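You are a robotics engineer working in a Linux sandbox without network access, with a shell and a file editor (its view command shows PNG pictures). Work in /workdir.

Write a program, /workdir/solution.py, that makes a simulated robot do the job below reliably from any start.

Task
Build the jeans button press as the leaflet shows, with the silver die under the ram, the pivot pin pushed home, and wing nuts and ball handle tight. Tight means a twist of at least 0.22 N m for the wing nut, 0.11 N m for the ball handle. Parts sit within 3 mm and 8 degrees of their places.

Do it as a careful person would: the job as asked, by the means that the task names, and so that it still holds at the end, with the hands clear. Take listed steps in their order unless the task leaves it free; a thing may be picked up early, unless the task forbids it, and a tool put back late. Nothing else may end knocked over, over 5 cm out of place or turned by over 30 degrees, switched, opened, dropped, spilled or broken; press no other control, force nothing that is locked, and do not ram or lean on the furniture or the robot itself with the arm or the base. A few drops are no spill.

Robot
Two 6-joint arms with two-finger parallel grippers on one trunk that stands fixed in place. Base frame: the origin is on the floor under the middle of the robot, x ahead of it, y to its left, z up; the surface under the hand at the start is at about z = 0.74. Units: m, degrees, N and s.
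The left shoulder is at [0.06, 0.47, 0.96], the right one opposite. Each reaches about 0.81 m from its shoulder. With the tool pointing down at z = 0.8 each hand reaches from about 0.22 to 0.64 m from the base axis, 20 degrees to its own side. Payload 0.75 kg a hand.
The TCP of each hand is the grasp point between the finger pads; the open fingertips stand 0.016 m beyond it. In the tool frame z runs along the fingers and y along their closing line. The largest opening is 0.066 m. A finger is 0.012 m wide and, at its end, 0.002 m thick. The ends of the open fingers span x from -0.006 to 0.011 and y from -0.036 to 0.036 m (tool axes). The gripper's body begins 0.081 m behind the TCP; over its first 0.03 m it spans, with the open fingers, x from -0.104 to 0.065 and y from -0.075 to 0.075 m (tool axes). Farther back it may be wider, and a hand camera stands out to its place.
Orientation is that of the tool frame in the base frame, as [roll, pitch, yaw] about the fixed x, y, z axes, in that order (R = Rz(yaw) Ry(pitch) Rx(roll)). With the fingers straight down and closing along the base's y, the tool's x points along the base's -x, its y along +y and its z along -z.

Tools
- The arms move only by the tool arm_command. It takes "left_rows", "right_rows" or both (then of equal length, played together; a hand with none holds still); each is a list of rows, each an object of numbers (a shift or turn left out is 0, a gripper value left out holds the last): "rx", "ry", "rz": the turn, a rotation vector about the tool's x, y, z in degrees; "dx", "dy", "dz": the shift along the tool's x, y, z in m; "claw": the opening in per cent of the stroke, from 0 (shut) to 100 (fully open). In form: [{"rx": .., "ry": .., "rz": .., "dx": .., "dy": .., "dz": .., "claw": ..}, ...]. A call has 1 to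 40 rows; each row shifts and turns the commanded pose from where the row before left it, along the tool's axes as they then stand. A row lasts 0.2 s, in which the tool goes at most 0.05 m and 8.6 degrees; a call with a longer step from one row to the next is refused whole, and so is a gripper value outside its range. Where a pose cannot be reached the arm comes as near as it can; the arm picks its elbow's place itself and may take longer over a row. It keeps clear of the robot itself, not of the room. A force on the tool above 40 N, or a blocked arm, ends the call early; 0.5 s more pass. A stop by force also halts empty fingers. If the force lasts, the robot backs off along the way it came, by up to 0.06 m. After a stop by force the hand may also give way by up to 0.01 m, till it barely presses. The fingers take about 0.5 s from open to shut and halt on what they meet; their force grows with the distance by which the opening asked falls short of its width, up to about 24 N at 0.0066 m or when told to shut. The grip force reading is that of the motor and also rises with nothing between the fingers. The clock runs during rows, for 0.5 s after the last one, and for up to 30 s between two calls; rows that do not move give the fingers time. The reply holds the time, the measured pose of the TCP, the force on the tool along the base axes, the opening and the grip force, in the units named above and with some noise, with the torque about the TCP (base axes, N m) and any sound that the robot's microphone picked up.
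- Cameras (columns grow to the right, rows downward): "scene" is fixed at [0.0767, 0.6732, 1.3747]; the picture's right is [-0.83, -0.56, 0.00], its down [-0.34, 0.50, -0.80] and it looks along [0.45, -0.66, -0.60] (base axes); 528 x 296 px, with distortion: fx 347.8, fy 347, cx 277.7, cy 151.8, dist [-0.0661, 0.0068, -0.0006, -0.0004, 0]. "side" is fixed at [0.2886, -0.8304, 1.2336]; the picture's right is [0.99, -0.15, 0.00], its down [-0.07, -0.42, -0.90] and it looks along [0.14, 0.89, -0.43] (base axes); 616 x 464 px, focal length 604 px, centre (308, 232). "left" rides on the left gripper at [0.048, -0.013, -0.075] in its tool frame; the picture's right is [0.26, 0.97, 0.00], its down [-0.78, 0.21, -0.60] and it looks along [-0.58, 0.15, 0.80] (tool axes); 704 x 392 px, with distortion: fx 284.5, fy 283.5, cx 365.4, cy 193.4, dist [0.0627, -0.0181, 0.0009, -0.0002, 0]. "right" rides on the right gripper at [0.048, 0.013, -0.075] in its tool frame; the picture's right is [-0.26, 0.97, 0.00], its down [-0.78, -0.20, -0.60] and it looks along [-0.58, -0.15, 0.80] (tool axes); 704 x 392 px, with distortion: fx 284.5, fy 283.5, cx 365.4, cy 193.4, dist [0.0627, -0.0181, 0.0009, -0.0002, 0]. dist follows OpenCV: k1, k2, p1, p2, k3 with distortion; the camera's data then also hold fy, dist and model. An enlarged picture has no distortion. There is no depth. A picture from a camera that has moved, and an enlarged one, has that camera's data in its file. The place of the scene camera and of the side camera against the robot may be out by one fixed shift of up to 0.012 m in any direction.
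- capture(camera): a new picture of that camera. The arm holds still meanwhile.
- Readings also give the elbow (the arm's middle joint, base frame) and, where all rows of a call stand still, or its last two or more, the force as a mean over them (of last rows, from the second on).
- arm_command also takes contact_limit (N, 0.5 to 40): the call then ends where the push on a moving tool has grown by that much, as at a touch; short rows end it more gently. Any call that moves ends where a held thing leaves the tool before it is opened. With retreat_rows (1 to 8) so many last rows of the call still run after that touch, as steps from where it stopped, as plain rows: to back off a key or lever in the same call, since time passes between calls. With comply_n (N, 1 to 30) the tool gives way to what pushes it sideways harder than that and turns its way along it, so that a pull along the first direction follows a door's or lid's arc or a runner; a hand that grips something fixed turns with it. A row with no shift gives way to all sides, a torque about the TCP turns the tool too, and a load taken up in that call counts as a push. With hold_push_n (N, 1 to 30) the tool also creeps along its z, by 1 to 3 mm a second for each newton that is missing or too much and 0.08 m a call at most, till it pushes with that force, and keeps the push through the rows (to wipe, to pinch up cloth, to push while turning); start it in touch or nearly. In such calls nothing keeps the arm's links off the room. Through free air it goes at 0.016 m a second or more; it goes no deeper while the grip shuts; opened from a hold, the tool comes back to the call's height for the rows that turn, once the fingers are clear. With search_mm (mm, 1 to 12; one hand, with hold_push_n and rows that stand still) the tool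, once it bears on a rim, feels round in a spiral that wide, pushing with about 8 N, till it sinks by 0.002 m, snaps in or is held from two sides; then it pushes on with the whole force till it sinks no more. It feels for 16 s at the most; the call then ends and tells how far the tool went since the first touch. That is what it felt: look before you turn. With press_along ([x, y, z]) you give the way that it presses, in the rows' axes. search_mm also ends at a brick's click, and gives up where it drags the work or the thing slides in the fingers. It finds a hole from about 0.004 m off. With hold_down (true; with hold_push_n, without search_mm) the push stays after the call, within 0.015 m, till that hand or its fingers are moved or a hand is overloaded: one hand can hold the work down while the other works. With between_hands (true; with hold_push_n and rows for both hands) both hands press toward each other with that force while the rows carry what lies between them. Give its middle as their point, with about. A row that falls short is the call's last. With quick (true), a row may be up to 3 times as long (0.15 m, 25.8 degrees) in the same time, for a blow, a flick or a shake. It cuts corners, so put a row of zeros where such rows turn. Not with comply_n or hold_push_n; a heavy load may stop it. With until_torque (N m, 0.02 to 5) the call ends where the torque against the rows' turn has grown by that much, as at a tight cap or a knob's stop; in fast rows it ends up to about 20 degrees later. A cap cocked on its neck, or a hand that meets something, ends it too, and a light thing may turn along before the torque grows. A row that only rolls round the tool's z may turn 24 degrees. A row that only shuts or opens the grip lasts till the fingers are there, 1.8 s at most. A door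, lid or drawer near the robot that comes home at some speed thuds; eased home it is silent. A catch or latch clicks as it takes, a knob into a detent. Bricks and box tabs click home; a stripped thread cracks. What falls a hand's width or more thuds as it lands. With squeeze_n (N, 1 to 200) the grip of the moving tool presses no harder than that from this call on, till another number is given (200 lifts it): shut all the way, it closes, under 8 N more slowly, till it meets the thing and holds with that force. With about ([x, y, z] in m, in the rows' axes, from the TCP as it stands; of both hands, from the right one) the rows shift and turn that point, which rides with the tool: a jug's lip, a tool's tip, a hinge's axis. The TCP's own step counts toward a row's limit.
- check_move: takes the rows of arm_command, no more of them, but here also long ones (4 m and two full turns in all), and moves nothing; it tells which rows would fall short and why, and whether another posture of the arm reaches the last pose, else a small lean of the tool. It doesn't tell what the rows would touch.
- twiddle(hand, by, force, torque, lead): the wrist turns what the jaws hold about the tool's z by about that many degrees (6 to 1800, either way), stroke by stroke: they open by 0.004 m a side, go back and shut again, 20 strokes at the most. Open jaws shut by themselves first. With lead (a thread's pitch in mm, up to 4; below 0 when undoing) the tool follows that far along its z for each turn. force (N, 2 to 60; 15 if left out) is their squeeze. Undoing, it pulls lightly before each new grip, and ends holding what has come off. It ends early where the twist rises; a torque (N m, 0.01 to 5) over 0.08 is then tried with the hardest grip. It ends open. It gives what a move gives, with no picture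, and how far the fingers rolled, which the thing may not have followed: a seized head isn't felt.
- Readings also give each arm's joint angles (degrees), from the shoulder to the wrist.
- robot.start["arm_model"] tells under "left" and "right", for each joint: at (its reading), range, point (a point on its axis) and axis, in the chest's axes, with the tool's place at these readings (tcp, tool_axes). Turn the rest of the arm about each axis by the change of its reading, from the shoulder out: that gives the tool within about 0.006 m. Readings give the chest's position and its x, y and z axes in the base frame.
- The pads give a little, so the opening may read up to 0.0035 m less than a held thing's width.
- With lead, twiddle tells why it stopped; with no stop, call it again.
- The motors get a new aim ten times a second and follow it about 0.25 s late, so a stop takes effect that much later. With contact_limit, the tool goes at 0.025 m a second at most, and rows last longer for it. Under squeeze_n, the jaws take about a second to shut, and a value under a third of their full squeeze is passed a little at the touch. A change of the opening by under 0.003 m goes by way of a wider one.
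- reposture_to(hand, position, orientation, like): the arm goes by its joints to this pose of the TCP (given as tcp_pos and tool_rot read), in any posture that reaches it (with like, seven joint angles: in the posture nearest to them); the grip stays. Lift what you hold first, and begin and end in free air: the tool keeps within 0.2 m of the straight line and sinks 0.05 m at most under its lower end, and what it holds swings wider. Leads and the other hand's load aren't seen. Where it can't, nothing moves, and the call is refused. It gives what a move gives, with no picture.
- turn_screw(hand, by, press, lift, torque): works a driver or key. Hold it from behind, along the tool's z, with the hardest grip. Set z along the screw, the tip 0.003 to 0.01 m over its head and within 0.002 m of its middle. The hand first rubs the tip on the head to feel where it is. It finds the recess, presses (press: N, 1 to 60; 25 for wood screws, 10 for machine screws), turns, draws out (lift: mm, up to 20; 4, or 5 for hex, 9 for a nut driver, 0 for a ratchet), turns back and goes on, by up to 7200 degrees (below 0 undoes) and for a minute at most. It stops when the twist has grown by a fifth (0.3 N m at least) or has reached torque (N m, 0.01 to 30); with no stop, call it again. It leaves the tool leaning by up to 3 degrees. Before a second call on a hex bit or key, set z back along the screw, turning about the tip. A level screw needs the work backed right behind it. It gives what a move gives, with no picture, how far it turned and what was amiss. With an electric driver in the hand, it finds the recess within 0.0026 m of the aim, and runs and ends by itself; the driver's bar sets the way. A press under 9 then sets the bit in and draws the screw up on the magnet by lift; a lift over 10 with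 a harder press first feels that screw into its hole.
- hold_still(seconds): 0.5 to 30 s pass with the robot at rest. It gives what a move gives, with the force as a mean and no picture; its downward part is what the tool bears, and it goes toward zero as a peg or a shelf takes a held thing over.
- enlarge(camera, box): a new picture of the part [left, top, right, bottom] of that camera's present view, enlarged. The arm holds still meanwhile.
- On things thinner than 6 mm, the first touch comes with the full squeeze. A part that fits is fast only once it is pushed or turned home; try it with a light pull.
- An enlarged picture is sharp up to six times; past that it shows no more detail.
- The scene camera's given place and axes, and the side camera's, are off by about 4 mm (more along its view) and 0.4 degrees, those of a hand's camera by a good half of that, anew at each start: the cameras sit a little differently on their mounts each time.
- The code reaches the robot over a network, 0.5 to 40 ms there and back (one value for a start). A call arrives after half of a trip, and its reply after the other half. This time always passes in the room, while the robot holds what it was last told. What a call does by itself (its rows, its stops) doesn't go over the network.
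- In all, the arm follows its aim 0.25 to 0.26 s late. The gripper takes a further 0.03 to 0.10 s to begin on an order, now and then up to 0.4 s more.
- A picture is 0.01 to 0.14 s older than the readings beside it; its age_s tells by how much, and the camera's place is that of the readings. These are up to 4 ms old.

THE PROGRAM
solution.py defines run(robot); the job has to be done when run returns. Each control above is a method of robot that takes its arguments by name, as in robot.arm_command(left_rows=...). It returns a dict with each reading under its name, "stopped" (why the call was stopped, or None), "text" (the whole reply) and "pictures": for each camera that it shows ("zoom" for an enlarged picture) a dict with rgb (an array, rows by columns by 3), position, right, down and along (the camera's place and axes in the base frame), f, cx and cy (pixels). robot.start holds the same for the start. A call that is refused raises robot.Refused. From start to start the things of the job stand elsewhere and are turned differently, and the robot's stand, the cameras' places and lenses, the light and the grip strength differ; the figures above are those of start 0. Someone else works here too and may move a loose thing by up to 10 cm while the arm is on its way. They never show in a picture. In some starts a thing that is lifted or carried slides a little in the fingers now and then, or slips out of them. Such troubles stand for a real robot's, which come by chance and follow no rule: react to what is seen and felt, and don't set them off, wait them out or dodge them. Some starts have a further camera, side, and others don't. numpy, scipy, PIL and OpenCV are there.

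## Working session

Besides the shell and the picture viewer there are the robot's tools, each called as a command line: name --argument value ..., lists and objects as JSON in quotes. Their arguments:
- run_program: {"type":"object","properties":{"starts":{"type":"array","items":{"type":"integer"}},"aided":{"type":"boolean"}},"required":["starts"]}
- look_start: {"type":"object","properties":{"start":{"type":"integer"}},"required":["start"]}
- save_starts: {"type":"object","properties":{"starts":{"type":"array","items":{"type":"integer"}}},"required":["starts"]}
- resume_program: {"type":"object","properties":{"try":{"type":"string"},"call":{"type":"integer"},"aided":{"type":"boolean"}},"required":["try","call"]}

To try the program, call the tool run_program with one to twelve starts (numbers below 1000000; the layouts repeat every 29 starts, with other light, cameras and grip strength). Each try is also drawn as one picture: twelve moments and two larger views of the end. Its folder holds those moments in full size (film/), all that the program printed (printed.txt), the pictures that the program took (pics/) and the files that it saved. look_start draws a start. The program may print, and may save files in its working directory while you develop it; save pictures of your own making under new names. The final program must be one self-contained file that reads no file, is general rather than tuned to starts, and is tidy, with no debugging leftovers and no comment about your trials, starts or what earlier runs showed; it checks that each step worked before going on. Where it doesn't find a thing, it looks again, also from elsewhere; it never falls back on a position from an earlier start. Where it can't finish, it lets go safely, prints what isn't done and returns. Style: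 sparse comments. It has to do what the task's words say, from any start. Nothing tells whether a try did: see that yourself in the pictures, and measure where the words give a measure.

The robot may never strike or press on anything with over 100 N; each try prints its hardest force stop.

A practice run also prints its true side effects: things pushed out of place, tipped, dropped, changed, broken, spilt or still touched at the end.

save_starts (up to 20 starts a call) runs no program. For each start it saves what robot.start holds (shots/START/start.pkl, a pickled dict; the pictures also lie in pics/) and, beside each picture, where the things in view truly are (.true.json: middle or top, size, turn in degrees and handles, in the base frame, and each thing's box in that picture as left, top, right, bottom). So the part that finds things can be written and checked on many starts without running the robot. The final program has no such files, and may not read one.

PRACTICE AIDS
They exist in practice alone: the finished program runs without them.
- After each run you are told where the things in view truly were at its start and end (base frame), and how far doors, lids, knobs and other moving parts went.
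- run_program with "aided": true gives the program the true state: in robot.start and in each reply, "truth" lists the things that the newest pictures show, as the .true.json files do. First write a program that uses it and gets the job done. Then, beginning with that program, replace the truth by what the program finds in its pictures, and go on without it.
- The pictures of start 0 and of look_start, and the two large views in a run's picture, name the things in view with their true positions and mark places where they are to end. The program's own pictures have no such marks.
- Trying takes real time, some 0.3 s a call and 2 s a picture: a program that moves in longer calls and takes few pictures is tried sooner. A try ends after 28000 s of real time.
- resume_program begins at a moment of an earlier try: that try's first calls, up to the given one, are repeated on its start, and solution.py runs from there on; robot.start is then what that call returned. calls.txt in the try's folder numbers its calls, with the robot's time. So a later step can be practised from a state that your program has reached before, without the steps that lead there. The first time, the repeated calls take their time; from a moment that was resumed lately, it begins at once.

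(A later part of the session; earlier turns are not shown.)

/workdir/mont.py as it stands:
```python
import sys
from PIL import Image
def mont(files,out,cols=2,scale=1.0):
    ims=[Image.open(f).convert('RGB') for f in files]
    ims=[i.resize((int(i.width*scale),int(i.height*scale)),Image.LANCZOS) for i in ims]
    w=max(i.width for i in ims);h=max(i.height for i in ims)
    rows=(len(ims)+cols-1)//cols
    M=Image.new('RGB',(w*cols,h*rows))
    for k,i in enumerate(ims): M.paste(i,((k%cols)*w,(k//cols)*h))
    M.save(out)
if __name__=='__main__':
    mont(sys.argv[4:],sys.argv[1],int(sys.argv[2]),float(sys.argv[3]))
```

View /workdir/tmp/a.png

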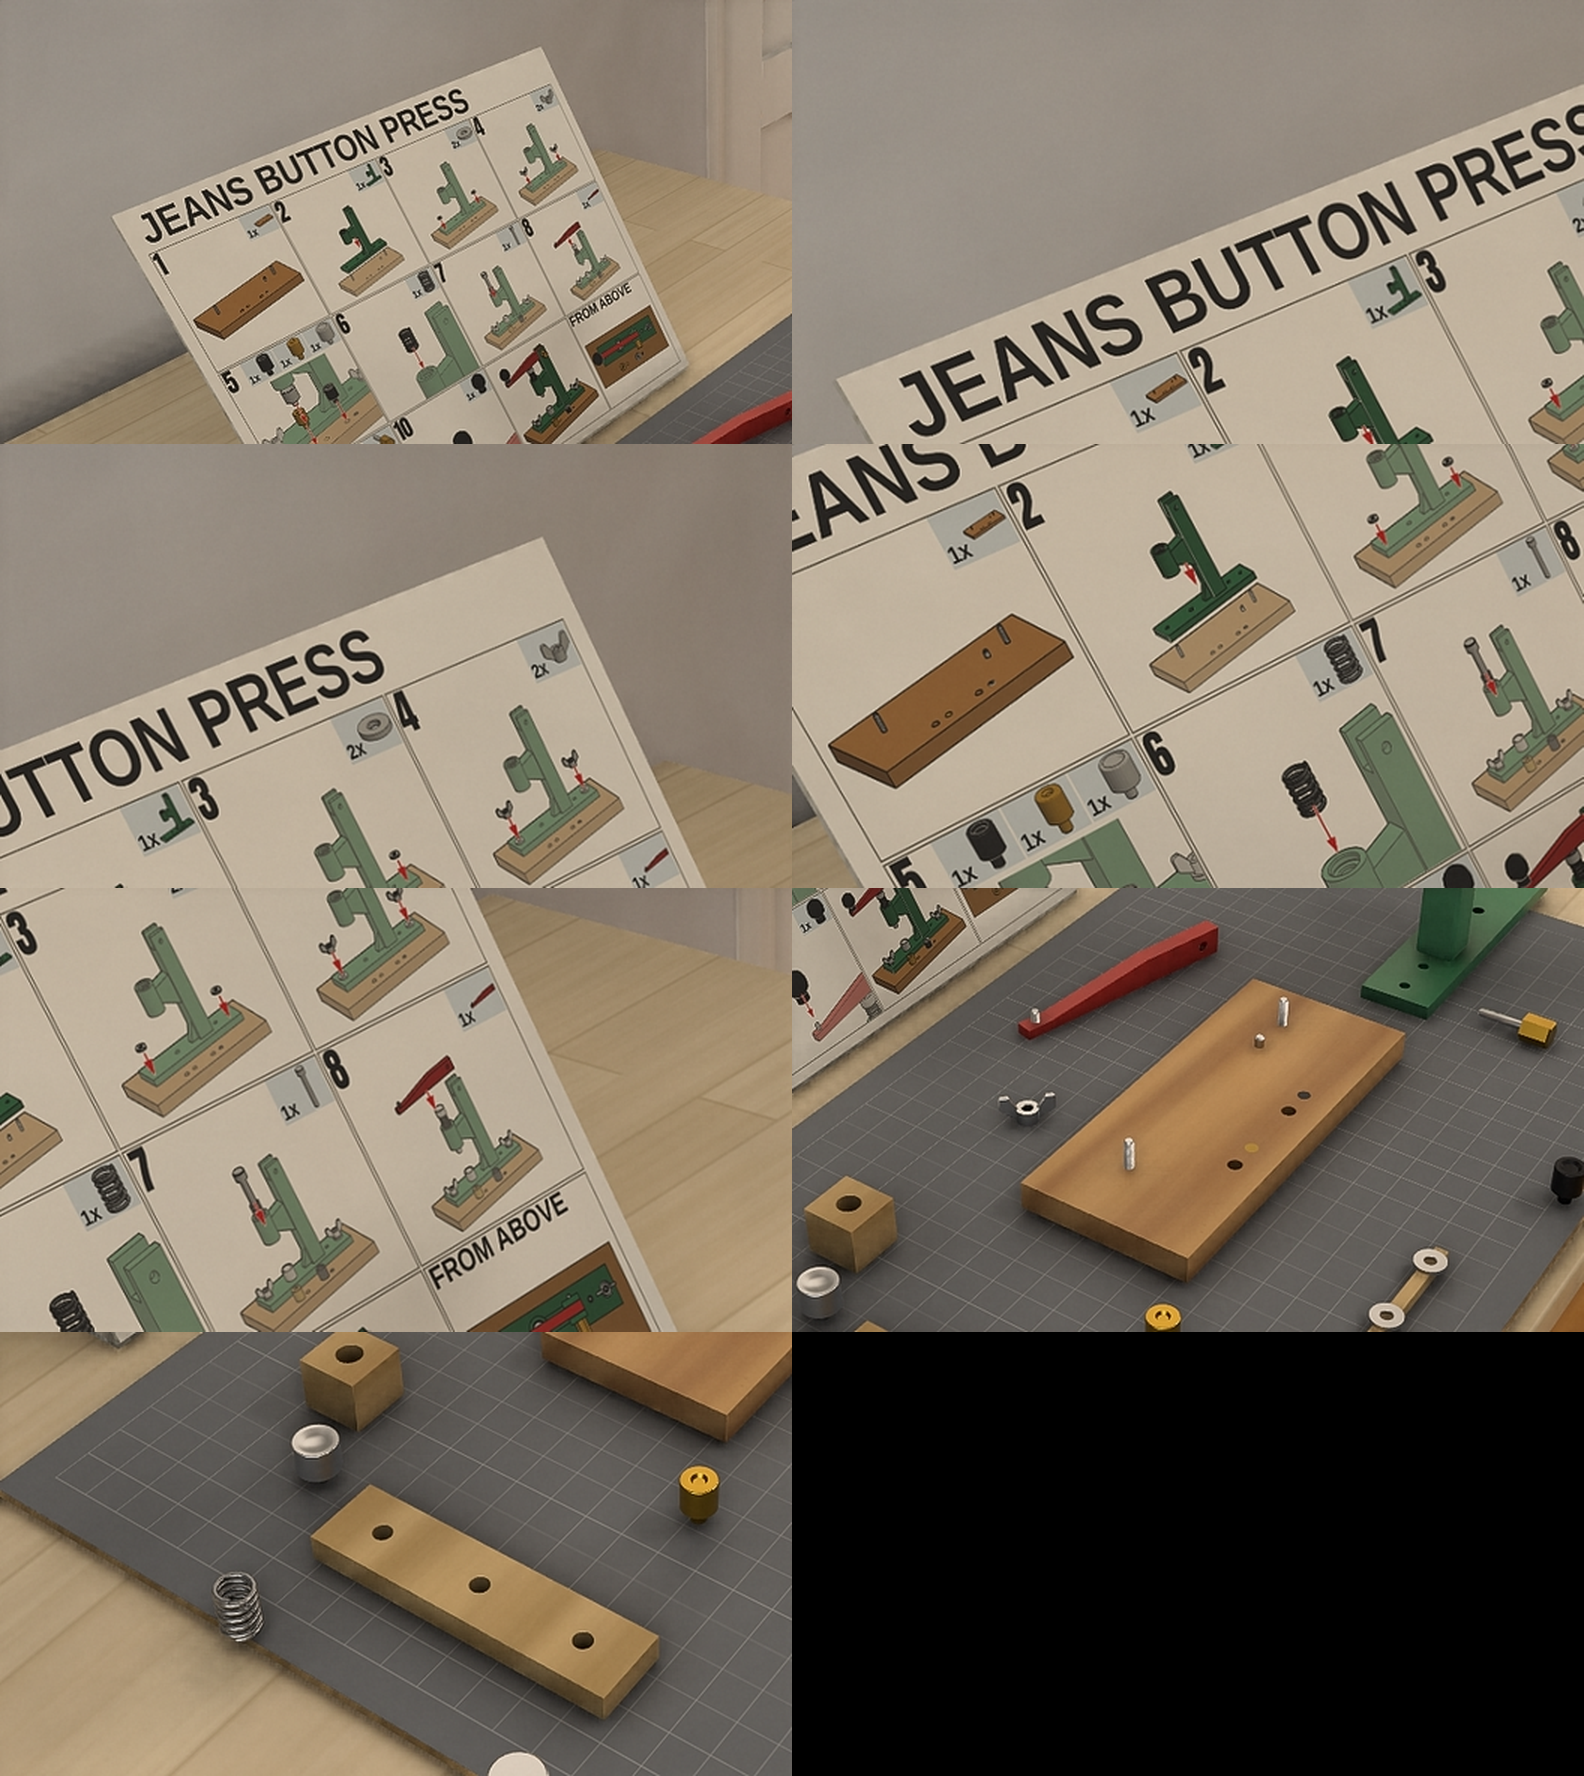

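View /workdir/tmp/b.png

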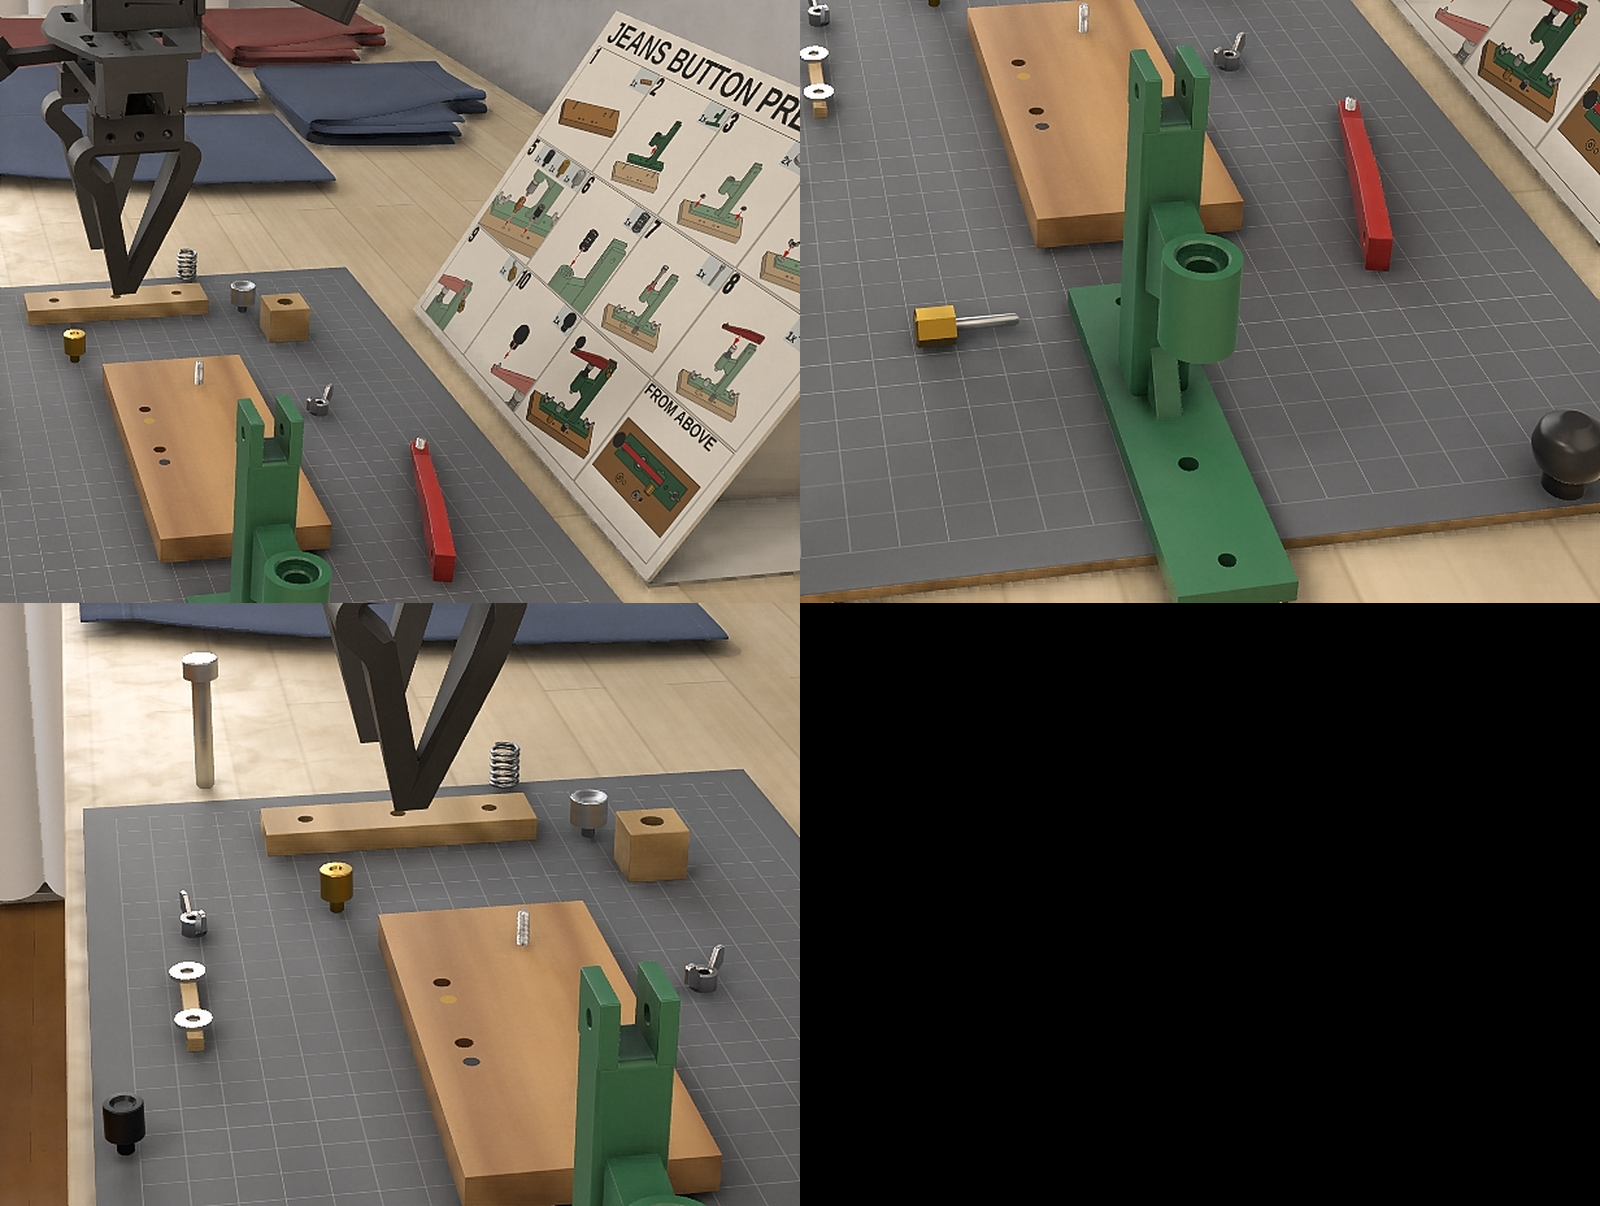

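View /workdir/runs/002_start0/film.png

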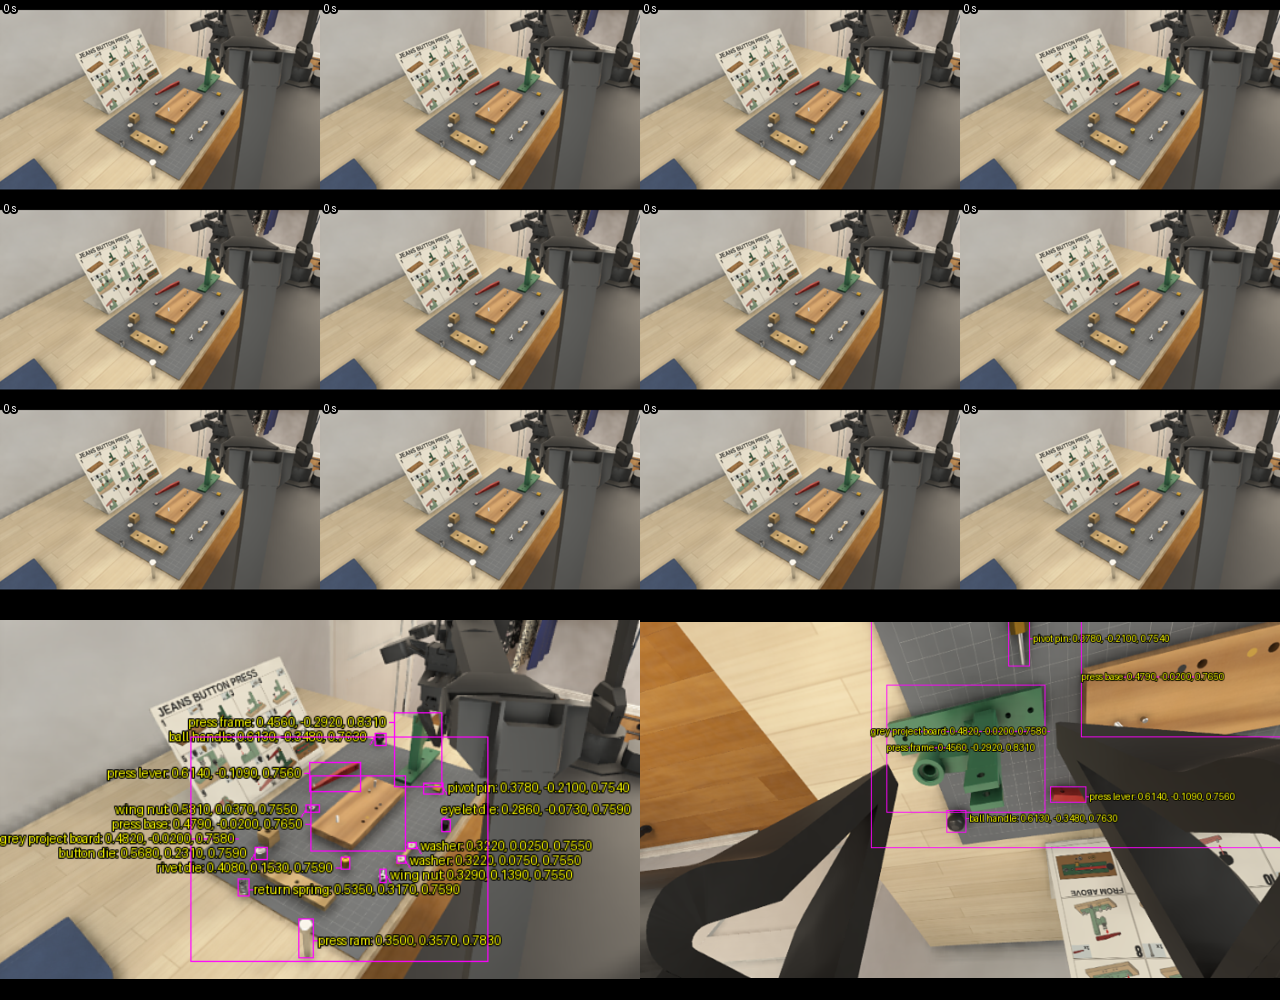

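```bash
cd /workdir; cat > lay.py <<'EOF'
import json,glob,pickle,sys
import numpy as np
for s in range(29):
    th={}
    fs=glob.glob(f'shots/{s}/pics/*.true.json')
    if not fs: continue
    for f in fs:
        for t in json.load(open(f))['things']:
            th[(t['name'],tuple(t['centre']))]=t
    st=pickle.load(open(f'shots/{s}/start.pkl','rb'))
    print('START',s,list(st['pictures']),st['left_tcp_pos'],st['right_tcp_pos'],st['chest position'], st['pictures']['scene']['position'])
    print('   ',' | '.join(f"{k[0].split()[0][:6] if k[0].split()[0]!='press' else k[0].split()[1]} {t['centre'][0]:.3f},{t['centre'][1]:.3f},{t['foot_top_z'][0]:.3f} y{t['yaw']:.0f}"+(f" t{t['tilt']}" if t['tilt'] else '') for k,t in sorted(th.items())))
EOF
python3 lay.py; python3 mont.py tmp/a.png 4 0.9 shots/{0..19}/pics/000_scene.png
```

```text
START 0 ['scene', 'right', 'left', 'side'] [0.2841, 0.0607, 1.0585] [0.3782, -0.2474, 1.007] [0.0, 0.0001, 0.9599] [0.0767 0.6732 1.3747]
    ball 0.613,-0.348,0.746 y122 | button 0.568,0.231,0.746 y135 | eyelet 0.286,-0.073,0.746 y-98 | grey 0.482,-0.020,0.740 y-90 | pivot 0.378,-0.210,0.746 y-90 t90 | base 0.479,-0.020,0.746 y-90 | frame 0.456,-0.292,0.746 y91 | lever 0.614,-0.109,0.746 y-105 | ram 0.350,0.357,0.740 y77 | return 0.535,0.317,0.746 y120 | rivet 0.408,0.153,0.746 y6 | washer 0.322,0.025,0.754 y-90 | washer 0.322,0.075,0.754 y-90 | wing 0.329,0.139,0.746 y107 | wing 0.581,0.037,0.746 y42
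START 1 ['scene', 'right', 'left', 'side'] [0.3414, 0.0936, 1.0301] [0.3408, -0.2429, 1.0369] [0.0001, 0.0, 0.96] [ 0.2671 -0.784   1.3807]
    ball 0.581,-0.247,0.746 y165 | button 0.413,0.170,0.746 y-73 | eyelet 0.339,0.063,0.746 y146 | grey 0.532,-0.070,0.740 y-90 | pivot 0.428,-0.260,0.746 y-90 t90 | base 0.529,-0.070,0.746 y-90 | frame 0.491,-0.358,0.746 y162 | lever 0.647,-0.057,0.746 y-67 | ram 0.663,0.195,0.746 y-29 | return 0.588,0.080,0.746 y-1 | rivet 0.342,0.127,0.746 y-137 | washer 0.372,-0.025,0.754 y-90 | washer 0.372,0.025,0.754 y-90 | wing 0.396,-0.211,0.746 y-163 | wing 0.441,0.000,0.746 y-74
START 2 ['scene', 'right', 'left', 'side'] [0.3423, 0.0906, 0.9938] [0.3463, -0.2352, 1.0695] [0.0001, -0.0, 0.96] [ 0.285  -0.0433  2.1347]
    ball 0.317,-0.303,0.746 y-42 | button 0.504,0.226,0.746 y164 | eyelet 0.278,0.059,0.746 y173 | grey 0.482,0.030,0.740 y-90 | pivot 0.378,-0.160,0.746 y-90 t90 | base 0.479,0.030,0.746 y-90 | frame 0.593,-0.290,0.746 y164 | lever 0.384,0.028,0.746 y-90 | ram 0.570,-0.096,0.746 y41 | return 0.565,0.152,0.746 y-71 | rivet 0.329,0.285,0.746 y-59 | washer 0.322,0.075,0.754 y-90 | washer 0.322,0.125,0.754 y-90 | wing 0.306,-0.248,0.746 y68 | wing 0.351,0.209,0.746 y70
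START 3 ['scene', 'right', 'left', 'side'] [0.3646, 0.205, 1.0473] [0.2787, -0.0797, 1.0802] [0.0001, -0.0, 0.9601] [-0.0191  0.1285  2.0756]
    ball 0.285,-0.123,0.746 y103 | button 0.595,0.118,0.746 y-76 | eyelet 0.554,0.432,0.746 y-85 | grey 0.482,0.130,0.740 y-90 | pivot 0.378,-0.060,0.746 y-90 t90 | base 0.479,0.130,0.746 y-90 | frame 0.547,-0.111,0.746 y170 | lever 0.384,0.128,0.746 y-90 | ram 0.415,0.302,0.746 y3 | return 0.274,0.176,0.746 y129 | rivet 0.293,0.295,0.746 y71 | washer 0.322,0.175,0.754 y-90 | washer 0.322,0.225,0.754 y-90 | wing 0.285,-0.044,0.746 y63 | wing 0.496,-0.262,0.740 y80
START 4 ['scene', 'right', 'left', 'side'] [0.3531, 0.0095, 0.9602] [0.3265, -0.3705, 1.015] [0.0001, 0.0001, 0.96] [0.1184 0.1899 2.0587]
    ball 0.373,-0.364,0.746 y-155 | button 0.286,0.006,0.746 y-108 | eyelet 0.559,0.041,0.746 y-8 | grey 0.482,-0.120,0.740 y-90 | pivot 0.378,-0.310,0.746 y-90 t90 | base 0.479,-0.120,0.746 y-90 | frame 0.580,-0.312,0.746 y-165 | lever 0.604,-0.112,0.746 y124 | ram 0.656,-0.010,0.746 y79 | return 0.448,0.067,0.746 y140 | rivet 0.342,-0.110,0.746 y119 | washer 0.322,-0.075,0.754 y-90 | washer 0.322,-0.025,0.754 y-90 | wing 0.331,-0.516,0.740 y-27 | wing 0.438,-0.338,0.746 y-20
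START 5 ['scene', 'right', 'left', 'side'] [0.4029, 0.5862, 0.9717] [0.3304, -0.4285, 1.0431] [-0.0, 0.0001, 0.9599] [ 0.1524 -0.1197  1.8909]
    ball 0.360,-0.263,0.746 y4 | button 0.286,-0.106,0.746 y83 | eyelet 0.590,0.039,0.746 y-19 | pivot 0.378,-0.310,0.746 y-90 t90 | base 0.479,-0.120,0.746 y-90 | frame 0.537,-0.362,0.746 y-81 | lever 0.372,-0.041,0.746 y-106 | ram 0.517,0.083,0.746 y-55 | return 0.508,0.035,0.746 y-130 | rivet 0.599,0.126,0.744 y-11 t90 | washer 0.322,-0.075,0.754 y-90 | washer 0.322,-0.025,0.754 y-90 | wing 0.280,-0.065,0.746 y-18 | wing 0.429,0.103,0.746 y137
START 6 ['scene', 'right', 'left', 'side'] [0.3087, 0.1746, 1.0799] [0.2661, -0.1156, 1.074] [-0.0, -0.0001, 0.96] [0.3188 0.2841 1.7869]
    ball 0.538,-0.163,0.746 y39 | button 0.388,0.393,0.738 y180 t90 | eyelet 0.659,0.278,0.746 y78 | grey 0.532,0.030,0.740 y-90 | pivot 0.428,-0.160,0.746 y-90 t90 | base 0.529,0.030,0.746 y-90 | frame 0.633,-0.218,0.746 y99 | lever 0.448,0.104,0.746 y-92 | ram 0.330,0.251,0.746 y-64 | return 0.376,0.291,0.746 y113 | rivet 0.525,0.240,0.746 y-104 | washer 0.372,0.075,0.754 y-90 | washer 0.372,0.125,0.754 y-90 | wing 0.344,-0.144,0.746 y96 | wing 0.547,-0.381,0.740 y-101
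START 7 ['scene', 'right', 'left', 'side'] [0.3745, 0.1861, 1.0138] [0.3306, -0.1275, 1.048] [0.0002, 0.0, 0.9598] [0.3136 0.7187 1.4171]
    ball 0.314,-0.310,0.740 y38 t180 | button 0.460,0.243,0.746 y-143 | button 0.773,0.079,0.740 y-94 | eyelet 0.559,0.313,0.746 y77 | grey 0.432,0.080,0.740 y-90 | pivot 0.328,-0.110,0.746 y-90 t90 | base 0.429,0.080,0.746 y-90 | frame 0.475,-0.242,0.746 y151 | lever 0.458,-0.071,0.746 y-178 | ram 0.577,0.110,0.746 y12 | return 0.605,0.268,0.746 y-88 | rivet 0.289,0.383,0.746 y171 | washer 0.272,0.175,0.754 y-90 | wing 0.362,0.244,0.746 y-54 | wing 0.568,-0.008,0.746 y127
START 8 ['scene', 'right', 'left', 'side'] [0.3376, 0.1068, 1.0395] [0.3071, -0.1771, 1.0615] [0.0001, -0.0001, 0.96] [0.0997 0.3562 2.129 ]
    ball 0.284,-0.406,0.728 y41 t69 | button 0.612,0.085,0.746 y177 | eyelet 0.598,0.291,0.746 y-51 | grey 0.482,0.030,0.740 y-90 | pivot 0.378,-0.160,0.746 y-90 t90 | base 0.479,0.030,0.746 y-90 | frame 0.557,-0.351,0.740 y26 t3 | lever 0.528,-0.144,0.746 y-179 | ram 0.598,0.184,0.746 y-141 | return 0.372,0.369,0.746 y37 | rivet 0.316,0.225,0.746 y114 | washer 0.322,0.075,0.754 y-90 | washer 0.322,0.125,0.754 y-90 | wing 0.339,-0.305,0.746 y-163 | wing 0.574,-0.100,0.746 y-95
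START 9 ['scene', 'right', 'left', 'side'] [0.3415, 0.0946, 1.0228] [0.3741, -0.266, 0.99] [0.0001, -0.0002, 0.9602] [ 0.3193 -0.916   1.2372]
    ball 0.355,-0.280,0.746 y-118 | button 0.373,0.232,0.746 y164 | eyelet 0.567,0.297,0.738 y-1 t90 | grey 0.532,-0.070,0.740 y-90 | pivot 0.428,-0.260,0.746 y-90 t90 | base 0.529,-0.070,0.746 y-90 | frame 0.460,-0.392,0.746 y89 | lever 0.435,-0.050,0.746 y-76 | ram 0.633,0.166,0.746 y14 | return 0.518,0.152,0.746 y-121 | rivet 0.327,0.193,0.746 y31 | washer 0.372,-0.025,0.754 y-90 | washer 0.372,0.025,0.754 y-90 | wing 0.602,-0.380,0.746 y-115 | wing 0.614,0.023,0.746 y-118
START 10 ['scene', 'right', 'left', 'side'] [0.3191, 0.1538, 1.0597] [0.2765, -0.0885, 1.0684] [-0.0001, 0.0003, 0.9599] [0.0217 1.008  1.5844]
    ball 0.572,-0.368,0.740 y104 | button 0.280,0.294,0.746 y-145 | eyelet 0.466,0.183,0.746 y-21 | grey 0.482,0.030,0.740 y-90 | pivot 0.378,-0.160,0.746 y-90 t90 | base 0.479,0.030,0.746 y-90 | frame 0.609,-0.122,0.746 y71 | lever 0.384,0.028,0.746 y-90 | ram 0.617,0.324,0.746 y-112 | return 0.413,0.340,0.746 y52 | rivet 0.586,0.157,0.746 y179 | washer 0.322,0.075,0.754 y-90 | washer 0.322,0.125,0.754 y-90 | wing 0.294,0.223,0.746 y168 | wing 0.468,-0.147,0.746 y175
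START 11 ['scene', 'right', 'left', 'side'] [0.3541, 0.0031, 0.9608] [0.3314, -0.3618, 1.0487] [-0.0001, -0.0, 0.9601] [0.9052 0.0527 1.6165]
    ball 0.307,-0.279,0.746 y1 | button 0.426,0.191,0.743 y-1 t90 | eyelet 0.548,0.230,0.740 y-140 | grey 0.482,-0.120,0.740 y-90 | pivot 0.378,-0.310,0.746 y-90 t90 | base 0.479,-0.120,0.746 y-90 | frame 0.449,-0.447,0.746 y-162 | lever 0.351,-0.088,0.746 y-90 | ram 0.324,0.144,0.746 y67 | return 0.604,-0.062,0.746 y-111 | rivet 0.372,0.040,0.746 y-29 | washer 0.322,-0.075,0.754 y-90 | washer 0.322,-0.025,0.754 y-90 | wing 0.283,-0.175,0.746 y-115 | wing 0.289,-0.004,0.746 y-78
START 12 ['scene', 'right', 'left', 'side'] [0.3159, 0.161, 1.091] [0.3348, -0.115, 1.0144] [-0.0, 0.0001, 0.9598] [ 0.9785 -0.1856  1.5599]
    ball 0.288,-0.127,0.746 y71 | button 0.669,0.274,0.746 y-168 | eyelet 0.346,0.399,0.746 y1 | grey 0.482,0.130,0.740 y-90 | pivot 0.378,-0.060,0.746 y-90 t90 | base 0.479,0.130,0.746 y-90 | frame 0.419,-0.250,0.740 y76 t2 | lever 0.592,0.182,0.746 y-119 | ram 0.411,0.452,0.746 y113 | return 0.278,0.170,0.746 y-155 | rivet 0.356,0.246,0.746 y-63 | washer 0.322,0.175,0.754 y-90 | washer 0.322,0.225,0.754 y-90 | wing 0.372,0.133,0.746 y6 | wing 0.438,0.343,0.746 y-7
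START 13 ['scene', 'right', 'left', 'side'] [0.3505, 0.0475, 0.9614] [0.3433, -0.2394, 1.089] [0.0, -0.0001, 0.96] [ 0.7177 -0.2094  2.1105]
    ball 0.310,-0.205,0.746 y41 | button 0.396,0.010,0.746 y26 | eyelet 0.531,0.245,0.740 y112 | grey 0.482,-0.120,0.740 y-90 | pivot 0.378,-0.310,0.746 y-90 t90 | base 0.479,-0.120,0.746 y-90 | frame 0.591,-0.372,0.746 y-92 | lever 0.384,-0.122,0.746 y-90 | ram 0.409,0.267,0.732 y-1 t86 | return 0.581,0.168,0.746 y-15 | rivet 0.383,0.089,0.746 y146 | washer 0.322,-0.075,0.754 y-90 | washer 0.322,-0.025,0.754 y-90 | wing 0.300,-0.296,0.746 y-42 | wing 0.536,0.116,0.746 y176
START 14 ['scene', 'right', 'left', 'side'] [0.3763, 0.1818, 0.9866] [0.3303, -0.1274, 1.0092] [0.0001, 0.0, 0.9599] [0.0808 0.27   2.1483]
    ball 0.305,-0.172,0.746 y-126 | button 0.580,0.314,0.746 y-42 | eyelet 0.646,0.257,0.746 y-66 | grey 0.482,0.030,0.740 y-90 | pivot 0.378,-0.160,0.746 y-90 t90 | base 0.479,0.030,0.746 y-90 | frame 0.591,-0.330,0.740 y125 t3 | lever 0.369,0.159,0.746 y-102 | ram 0.391,0.435,0.740 y-54 | return 0.616,0.180,0.746 y24 | rivet 0.644,0.300,0.746 y-110 | washer 0.322,0.075,0.754 y-90 | washer 0.322,0.125,0.754 y-90 | wing 0.372,-0.022,0.746 y171 | wing 0.385,-0.198,0.746 y158
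START 15 ['scene', 'right', 'left', 'side'] [0.3233, 0.1444, 1.0126] [0.3299, -0.1287, 1.0586] [0.0001, 0.0, 0.9599] [0.1223 0.2171 1.754 ]
    ball 0.313,-0.091,0.746 y-61 | button 0.648,0.213,0.746 y-38 | eyelet 0.656,0.265,0.746 y-24 | grey 0.482,0.130,0.740 y-90 | pivot 0.378,-0.060,0.746 y-90 t90 | base 0.479,0.130,0.746 y-90 | frame 0.514,-0.255,0.740 y88 t2 | lever 0.284,0.062,0.746 y90 | ram 0.485,0.353,0.746 y24 | return 0.402,0.347,0.746 y155 | rivet 0.571,0.190,0.746 y-1 | washer 0.322,0.175,0.754 y-90 | washer 0.322,0.225,0.754 y-90 | wing 0.273,0.214,0.746 y59 | wing 0.303,-0.232,0.735 y175 t121
START 16 ['scene', 'right', 'left', 'side'] [0.354, -0.0032, 0.9607] [0.4471, -0.3486, 1.048] [0.0002, 0.0002, 0.96] [ 0.8701 -0.7271  1.3924]
    ball 0.367,-0.426,0.740 y-94 | button 0.450,0.240,0.746 y83 | eyelet 0.304,0.090,0.746 y28 | grey 0.482,-0.070,0.740 y-90 | pivot 0.378,-0.260,0.746 y-90 t90 | base 0.479,-0.070,0.746 y-90 | frame 0.563,-0.431,0.740 y160 t5 | lever 0.631,-0.182,0.746 y-121 | ram 0.340,0.244,0.746 y-69 | return 0.580,-0.016,0.746 y-153 | rivet 0.532,0.110,0.746 y-104 | washer 0.322,-0.025,0.754 y-90 | washer 0.322,0.025,0.754 y-90 | wing 0.304,-0.331,0.746 y-152 | wing 0.394,0.019,0.746 y-168
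START 17 ['scene', 'right', 'left', 'side'] [0.2901, 0.0083, 1.0439] [0.3363, -0.3027, 1.0016] [0.0, -0.0, 0.9601] [ 0.55   -0.87    1.3838]
    ball 0.443,-0.337,0.746 y44 | button 0.456,0.192,0.746 y172 | eyelet 0.528,0.011,0.746 y33 | grey 0.432,-0.120,0.740 y-90 | pivot 0.328,-0.310,0.746 y-90 t90 | base 0.429,-0.120,0.746 y-90 | frame 0.416,-0.494,0.740 y-169 t5 | lever 0.334,-0.122,0.746 y-90 | ram 0.592,-0.101,0.746 y-179 | return 0.364,0.079,0.746 y153 | rivet 0.508,0.143,0.742 y-88 t90 | washer 0.272,-0.075,0.754 y-90 | washer 0.272,-0.025,0.754 y-90 | wing 0.515,-0.242,0.746 y154 | wing 0.531,-0.187,0.746 y17
START 18 ['scene', 'right', 'left', 'side'] [0.3524, 0.0278, 0.9609] [0.3416, -0.2411, 1.0909] [0.0001, 0.0001, 0.96] [0.145  0.0662 1.7607]
    ball 0.341,-0.249,0.746 y123 | button 0.615,0.221,0.746 y12 | eyelet 0.538,0.330,0.740 y35 | grey 0.532,-0.020,0.740 y-90 | pivot 0.428,-0.210,0.746 y-90 t90 | base 0.529,-0.020,0.746 y-90 | frame 0.466,-0.410,0.740 y116 t2 | lever 0.630,-0.193,0.746 y159 | ram 0.633,0.096,0.746 y162 | return 0.395,-0.147,0.746 y139 | rivet 0.707,0.144,0.746 y95 | washer 0.372,0.025,0.754 y-90 | washer 0.372,0.075,0.754 y-90 | wing 0.386,-0.018,0.746 y-97 | wing 0.422,0.114,0.746 y-82
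START 19 ['scene', 'right', 'left', 'side'] [0.316, 0.1604, 1.0539] [0.3167, -0.1593, 1.045] [-0.0001, -0.0001, 0.9601] [0.2599 0.662  1.4219]
    ball 0.392,-0.109,0.746 y-130 | button 0.406,0.258,0.744 y-91 t90 | eyelet 0.404,0.127,0.746 y80 | grey 0.532,-0.020,0.740 y-90 | pivot 0.428,-0.210,0.746 y-90 t90 | base 0.529,-0.020,0.746 y-90 | frame 0.597,-0.316,0.746 y91 | lever 0.434,-0.022,0.746 y-90 | ram 0.646,-0.078,0.746 y16 | return 0.589,0.343,0.740 y-48 | rivet 0.585,0.197,0.746 y-126 | washer 0.372,0.025,0.754 y-90 | washer 0.372,0.075,0.754 y-90 | wing 0.337,-0.383,0.740 y104 | wing 0.536,0.187,0.746 y129
```

View /workdir/tmp/a.png

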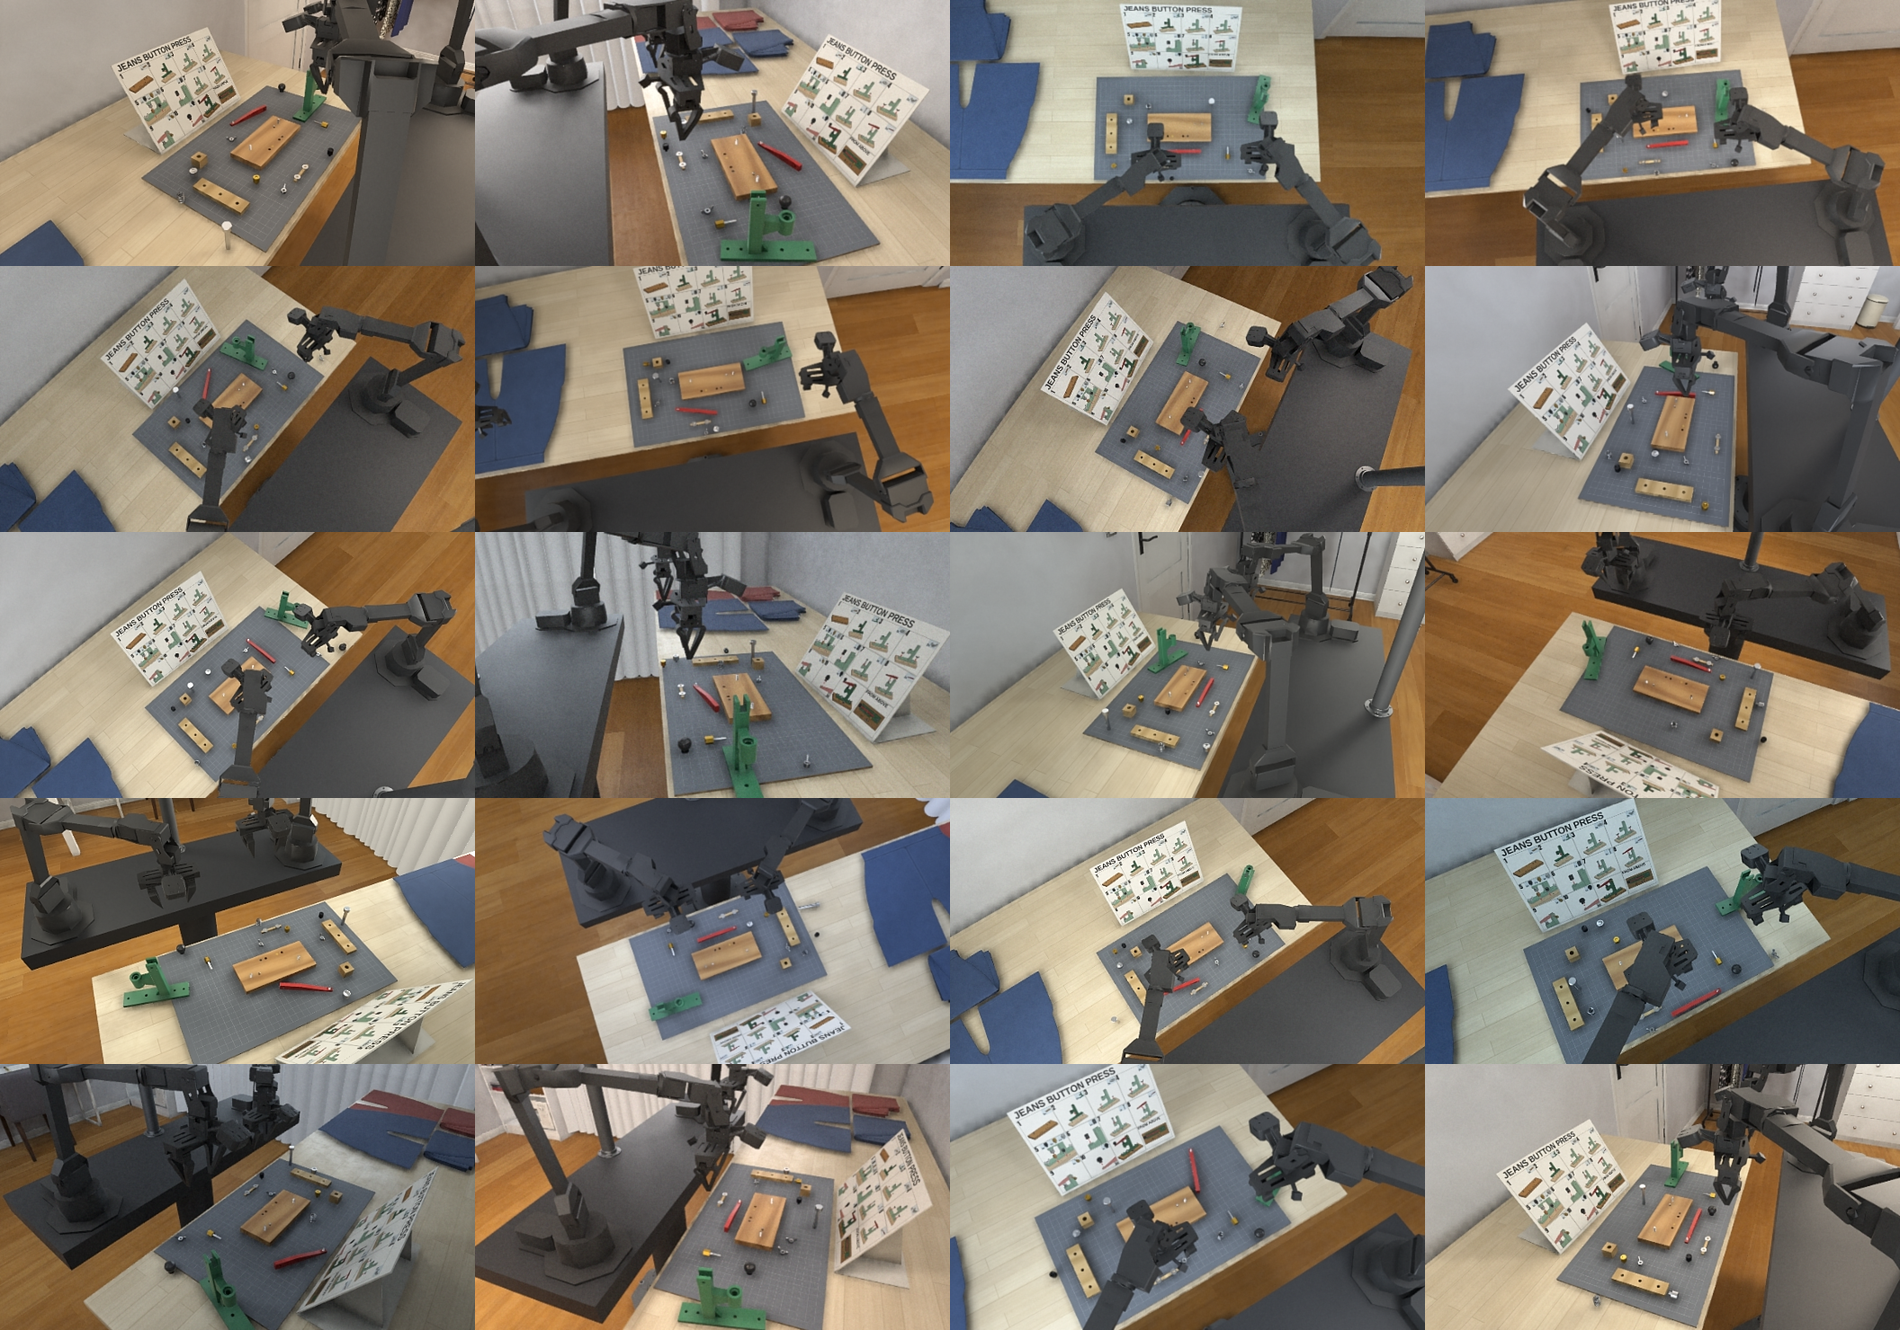

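```bash
cd /workdir; cat > solution.py <<'EOF'
import pickle, time
import numpy as np
from scipy.spatial.transform import Rotation as Rot
def pose(r,h):
    T=np.eye(4); T[:3,:3]=Rot.from_euler('xyz',r[h+'_tool_rot'],degrees=True).as_matrix(); T[:3,3]=r[h+'_tcp_pos']; return T
def mk(p,rpy):
    T=np.eye(4); T[:3,:3]=Rot.from_euler('xyz',rpy,degrees=True).as_matrix(); T[:3,3]=p; return T
def rows(A,B,step=0.04,ang=8):
    rv=Rot.from_matrix(A[:3,:3].T@B[:3,:3]).as_rotvec()
    n=int(max(1,np.ceil(np.linalg.norm(B[:3,3]-A[:3,3])/step),np.ceil(np.degrees(np.linalg.norm(rv))/ang)))
    out=[];R=A[:3,:3];d=(B[:3,3]-A[:3,3])/n
    for i in range(n):
        l=R.T@d;w=np.degrees(rv/n)
        out.append(dict(dx=l[0],dy=l[1],dz=l[2],rx=w[0],ry=w[1],rz=w[2]))
        R=R@Rot.from_rotvec(rv/n).as_matrix()
    return [{k:float(v) for k,v in o.items()} for o in out]
def run(robot):
    cmd={h:pose(robot.start,h) for h in('left','right')}
    def go(h,T,**kw):
        t=time.time()
        r=robot.arm_command(**{h+'_rows':rows(cmd[h],T)},**kw); cmd[h]=T
        print('GO',h,np.round(T[:3,3],4),'->',r[h+'_tcp_pos'],r[h+'_tool_rot'],r[h+'_force'],r['stopped'],r['clock'],list(r['pictures']),round(time.time()-t,2))
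        return r
    def pic(cam,box=None):
        t=time.time()
        r=robot.enlarge(camera=cam,box=box) if box else robot.capture(camera=cam)
        print('PIC',round(time.time()-t,2),list(r.keys()),r['text'][:200])
        return r
    r=go('left',mk([0.3,0.35,1.05],[180,0,180])); print(r['text'])
    r=go('right',mk([0.45,-0.05,1.05],[180,0,180]))
    r=go('right',mk([0.55,-0.02,1.05],[180,10,180]))
    pic('right')
    for b in [[250,100,480,230],[250,200,480,330],[150,30,380,160],[350,30,580,160]]: pic('right',b)
    r=robot.check_move(right_rows=[dict(dx=-0.5)]); print(r['text'])
    r=robot.hold_still(seconds=1); print(r['text'])
    for i in range(5):
        T=cmd['right'].copy();T[0,3]+=0.001;go('right',T)
    for i in range(8):
        T=cmd['right'].copy();T[0,3]-=0.001;go('right',T)
    for i in range(5):
        T=cmd['right'].copy();T[2,3]+=0.001;go('right',T)
    for i in range(8):
        T=cmd['right'].copy();T[2,3]-=0.001;go('right',T)
    r=robot.arm_command(right_rows=[dict(claw=0)]); print(r['text']); pic('right')
    r=robot.arm_command(right_rows=[dict(claw=30)]); print(r['text']); pic('right')
    for b in [[120,60,208,110],[140,100,228,150],[170,90,258,140],[150,80,200,110],[190,70,270,115]]: pic('scene',b)
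EOF
```

```text
(no output)
```

run_program --starts '[0]'

```text
start 0: the program ran to its end; ended at 27 s after 45 calls; force stops 0; side effects: none; picture: runs/003_start0/film.png
truly, at the start (base frame, m): press frame middle [0.456, -0.292, 0.831], turned 91.0 degrees; washer middle [0.322, 0.075, 0.755], turned -90.0 degrees; washer middle [0.322, 0.025, 0.755], turned -90.0 degrees; button die middle [0.568, 0.231, 0.759], turned 135.0 degrees; rivet die middle [0.408, 0.153, 0.759], turned 6.0 degrees; eyelet die middle [0.286, -0.073, 0.759], turned -98.0 degrees; return spring middle [0.535, 0.317, 0.759], turned 120.0 degrees; press ram middle [0.35, 0.357, 0.783], turned 77.0 degrees; press lever middle [0.614, -0.109, 0.756], turned -105.0 degrees; pivot pin middle [0.378, -0.21, 0.754], turned -90.0 degrees; wing nut middle [0.329, 0.139, 0.755], turned 107.0 degrees; wing nut middle [0.581, 0.037, 0.755], turned 42.0 degrees; ball handle middle [0.613, -0.348, 0.763], turned 122.0 degrees; press base middle [0.479, -0.02, 0.765], turned -90.0 degrees; grey project board middle [0.482, -0.02, 0.758], turned -90.0 degrees
truly, at the end (base frame, m): press frame middle [0.456, -0.292, 0.831], turned 91.0 degrees; washer middle [0.322, 0.075, 0.755], turned -90.0 degrees; washer middle [0.322, 0.025, 0.755], turned -90.0 degrees; button die middle [0.568, 0.231, 0.759], turned 135.0 degrees; rivet die middle [0.408, 0.153, 0.759], turned 6.0 degrees; eyelet die middle [0.286, -0.073, 0.759], turned -98.0 degrees; return spring middle [0.535, 0.317, 0.759], turned 120.0 degrees; press ram middle [0.35, 0.357, 0.783], turned 77.0 degrees; press lever middle [0.614, -0.109, 0.756], turned -105.0 degrees; pivot pin middle [0.378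, -0.21, 0.754], turned -90.0 degrees; wing nut middle [0.329, 0.139, 0.755], turned 107.0 degrees; wing nut middle [0.581, 0.037, 0.755], turned 42.0 degrees; ball handle middle [0.613, -0.348, 0.763], turned 122.0 degrees; press base middle [0.479, -0.02, 0.765], turned -90.0 degrees; grey project board middle [0.482, -0.02, 0.758], turned -90.0 degrees; button press leaflet middle [0.815, 0.003, 0.873], turned -91.0 degrees
4, 2.1] None 24.7 [] 0.63
clock: 25.8
left_tcp_pos: [0.3003, 0.3494, 1.0481]
left_tool_rot: [-179.6, -0.3, -179.9]
left_force: [0.7, -1.5, -0.4]
left_mean force: [1.14, -0.83, -0.01]
left_ft_torque: [0.02, 0.02, -0.02]
left_gripper_width: 0.066
left_gripper_force: 0.3
left_joint angles: [26.2, -16.9, 0.0, 110.1, 0.6, 87.0, 26.3]
left_elbow: [0.0331, 0.4829, 1.264]
right_tcp_pos: [0.4344, -0.0855, 1.0221]
right_tool_rot: [-178.4, -1.0, -179.9]
right_force: [6.6, 5.3, 2.1]
right_mean force: [5.49, 5.51, 1.94]
right_ft_torque: [-0.07, 0.1, 0.04]
right_gripper_width: 0.0
right_gripper_force: 18.5
right_joint angles: [45.9, 47.3, 0.0, 22.8, -0.3, 111.7, 45.6]
right_elbow: [0.2421, -0.2831, 1.1202]
right joints allow a turn about the tool's z of: [130.0, -220.0]
chest position: [0.0, 0.0001, 0.9599]
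chest axes: [[1.0, 0.0, 0.0], [0.0, 1.0, 0.0], [0.0, 0.0, 1.0]]
PIC 1.0 ['stopped', 'text', 'taken', 'pictures'] taken
clock: 26.7
left_tcp_pos: [0.3003, 0.3494, 1.0481]
left_tool_rot: [-179.6, -0.3, -179.9]
left_force: [0.7, -0.7, 0.0]
left_mean force: [1.39, -0.59, 0.4]
left_ft_torque: [0.05, 0.0, 0.03]
left_gripper_width: 0.066
left_gripper_force: 0.1
left_joint angles: [26.2, -16.9, 0.0, 110.1, 0.6, 86.9, 26.3]
left_elbow: [0.0331, 0.4829, 1.264]
right_tcp_pos: [0.4336, -0.0863, 1.0221]
right_tool_rot: [-178.5, -1.0, -179.9]
right_force: [5.8, 5.7, 2.7]
right_mean force: [5.84, 5.95, 1.95]
right_ft_torque: [-0.09, 0.13, -0.04]
right_gripper_width: 0.02
right_gripper_force: 0.0
right_joint angles: [45.9, 46.5, 0.0, 24.3, -0.4, 111.0, 45.6]
right_elbow: [0.2401, -0.2839, 1.1229]
right joints allow a turn about the tool's z of: [130.0, -220.0]
chest position: [0.0, 0.0001, 0.9599]
chest axes: [[1.0, 0.0, 0.0], [0.0, 1.0, 0.0], [0.0, 0.0, 1.0]]
PIC 0.91 ['stopped', 'text', 'taken', 'pictures'] taken
PIC 0.43 ['stopped', 'text', '5.74 times; it has an f, cx and cy of its own', 'pictures'] 5.74 times; it has an f, cx and cy of its own
PIC 0.43 ['stopped', 'text', '5.85 times; it has an f, cx and cy of its own', 'pictures'] 5.85 times; it has an f, cx and cy of its own
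PIC 0.48 ['stopped', 'text', '5.86 times; it has an f, cx and cy of its own', 'pictures'] 5.86 times; it has an f, cx and cy of its own
PIC 0.44 ['stopped', 'text', '9.66 times; it has an f, cx and cy of its own', 'pictures'] 9.66 times; it has an f, cx and cy of its own
PIC 0.55 ['stopped', 'text', '6.48 times; it has an f, cx and cy of its own', 'pictures'] 6.48 times; it has an f, cx and cy of its own
```

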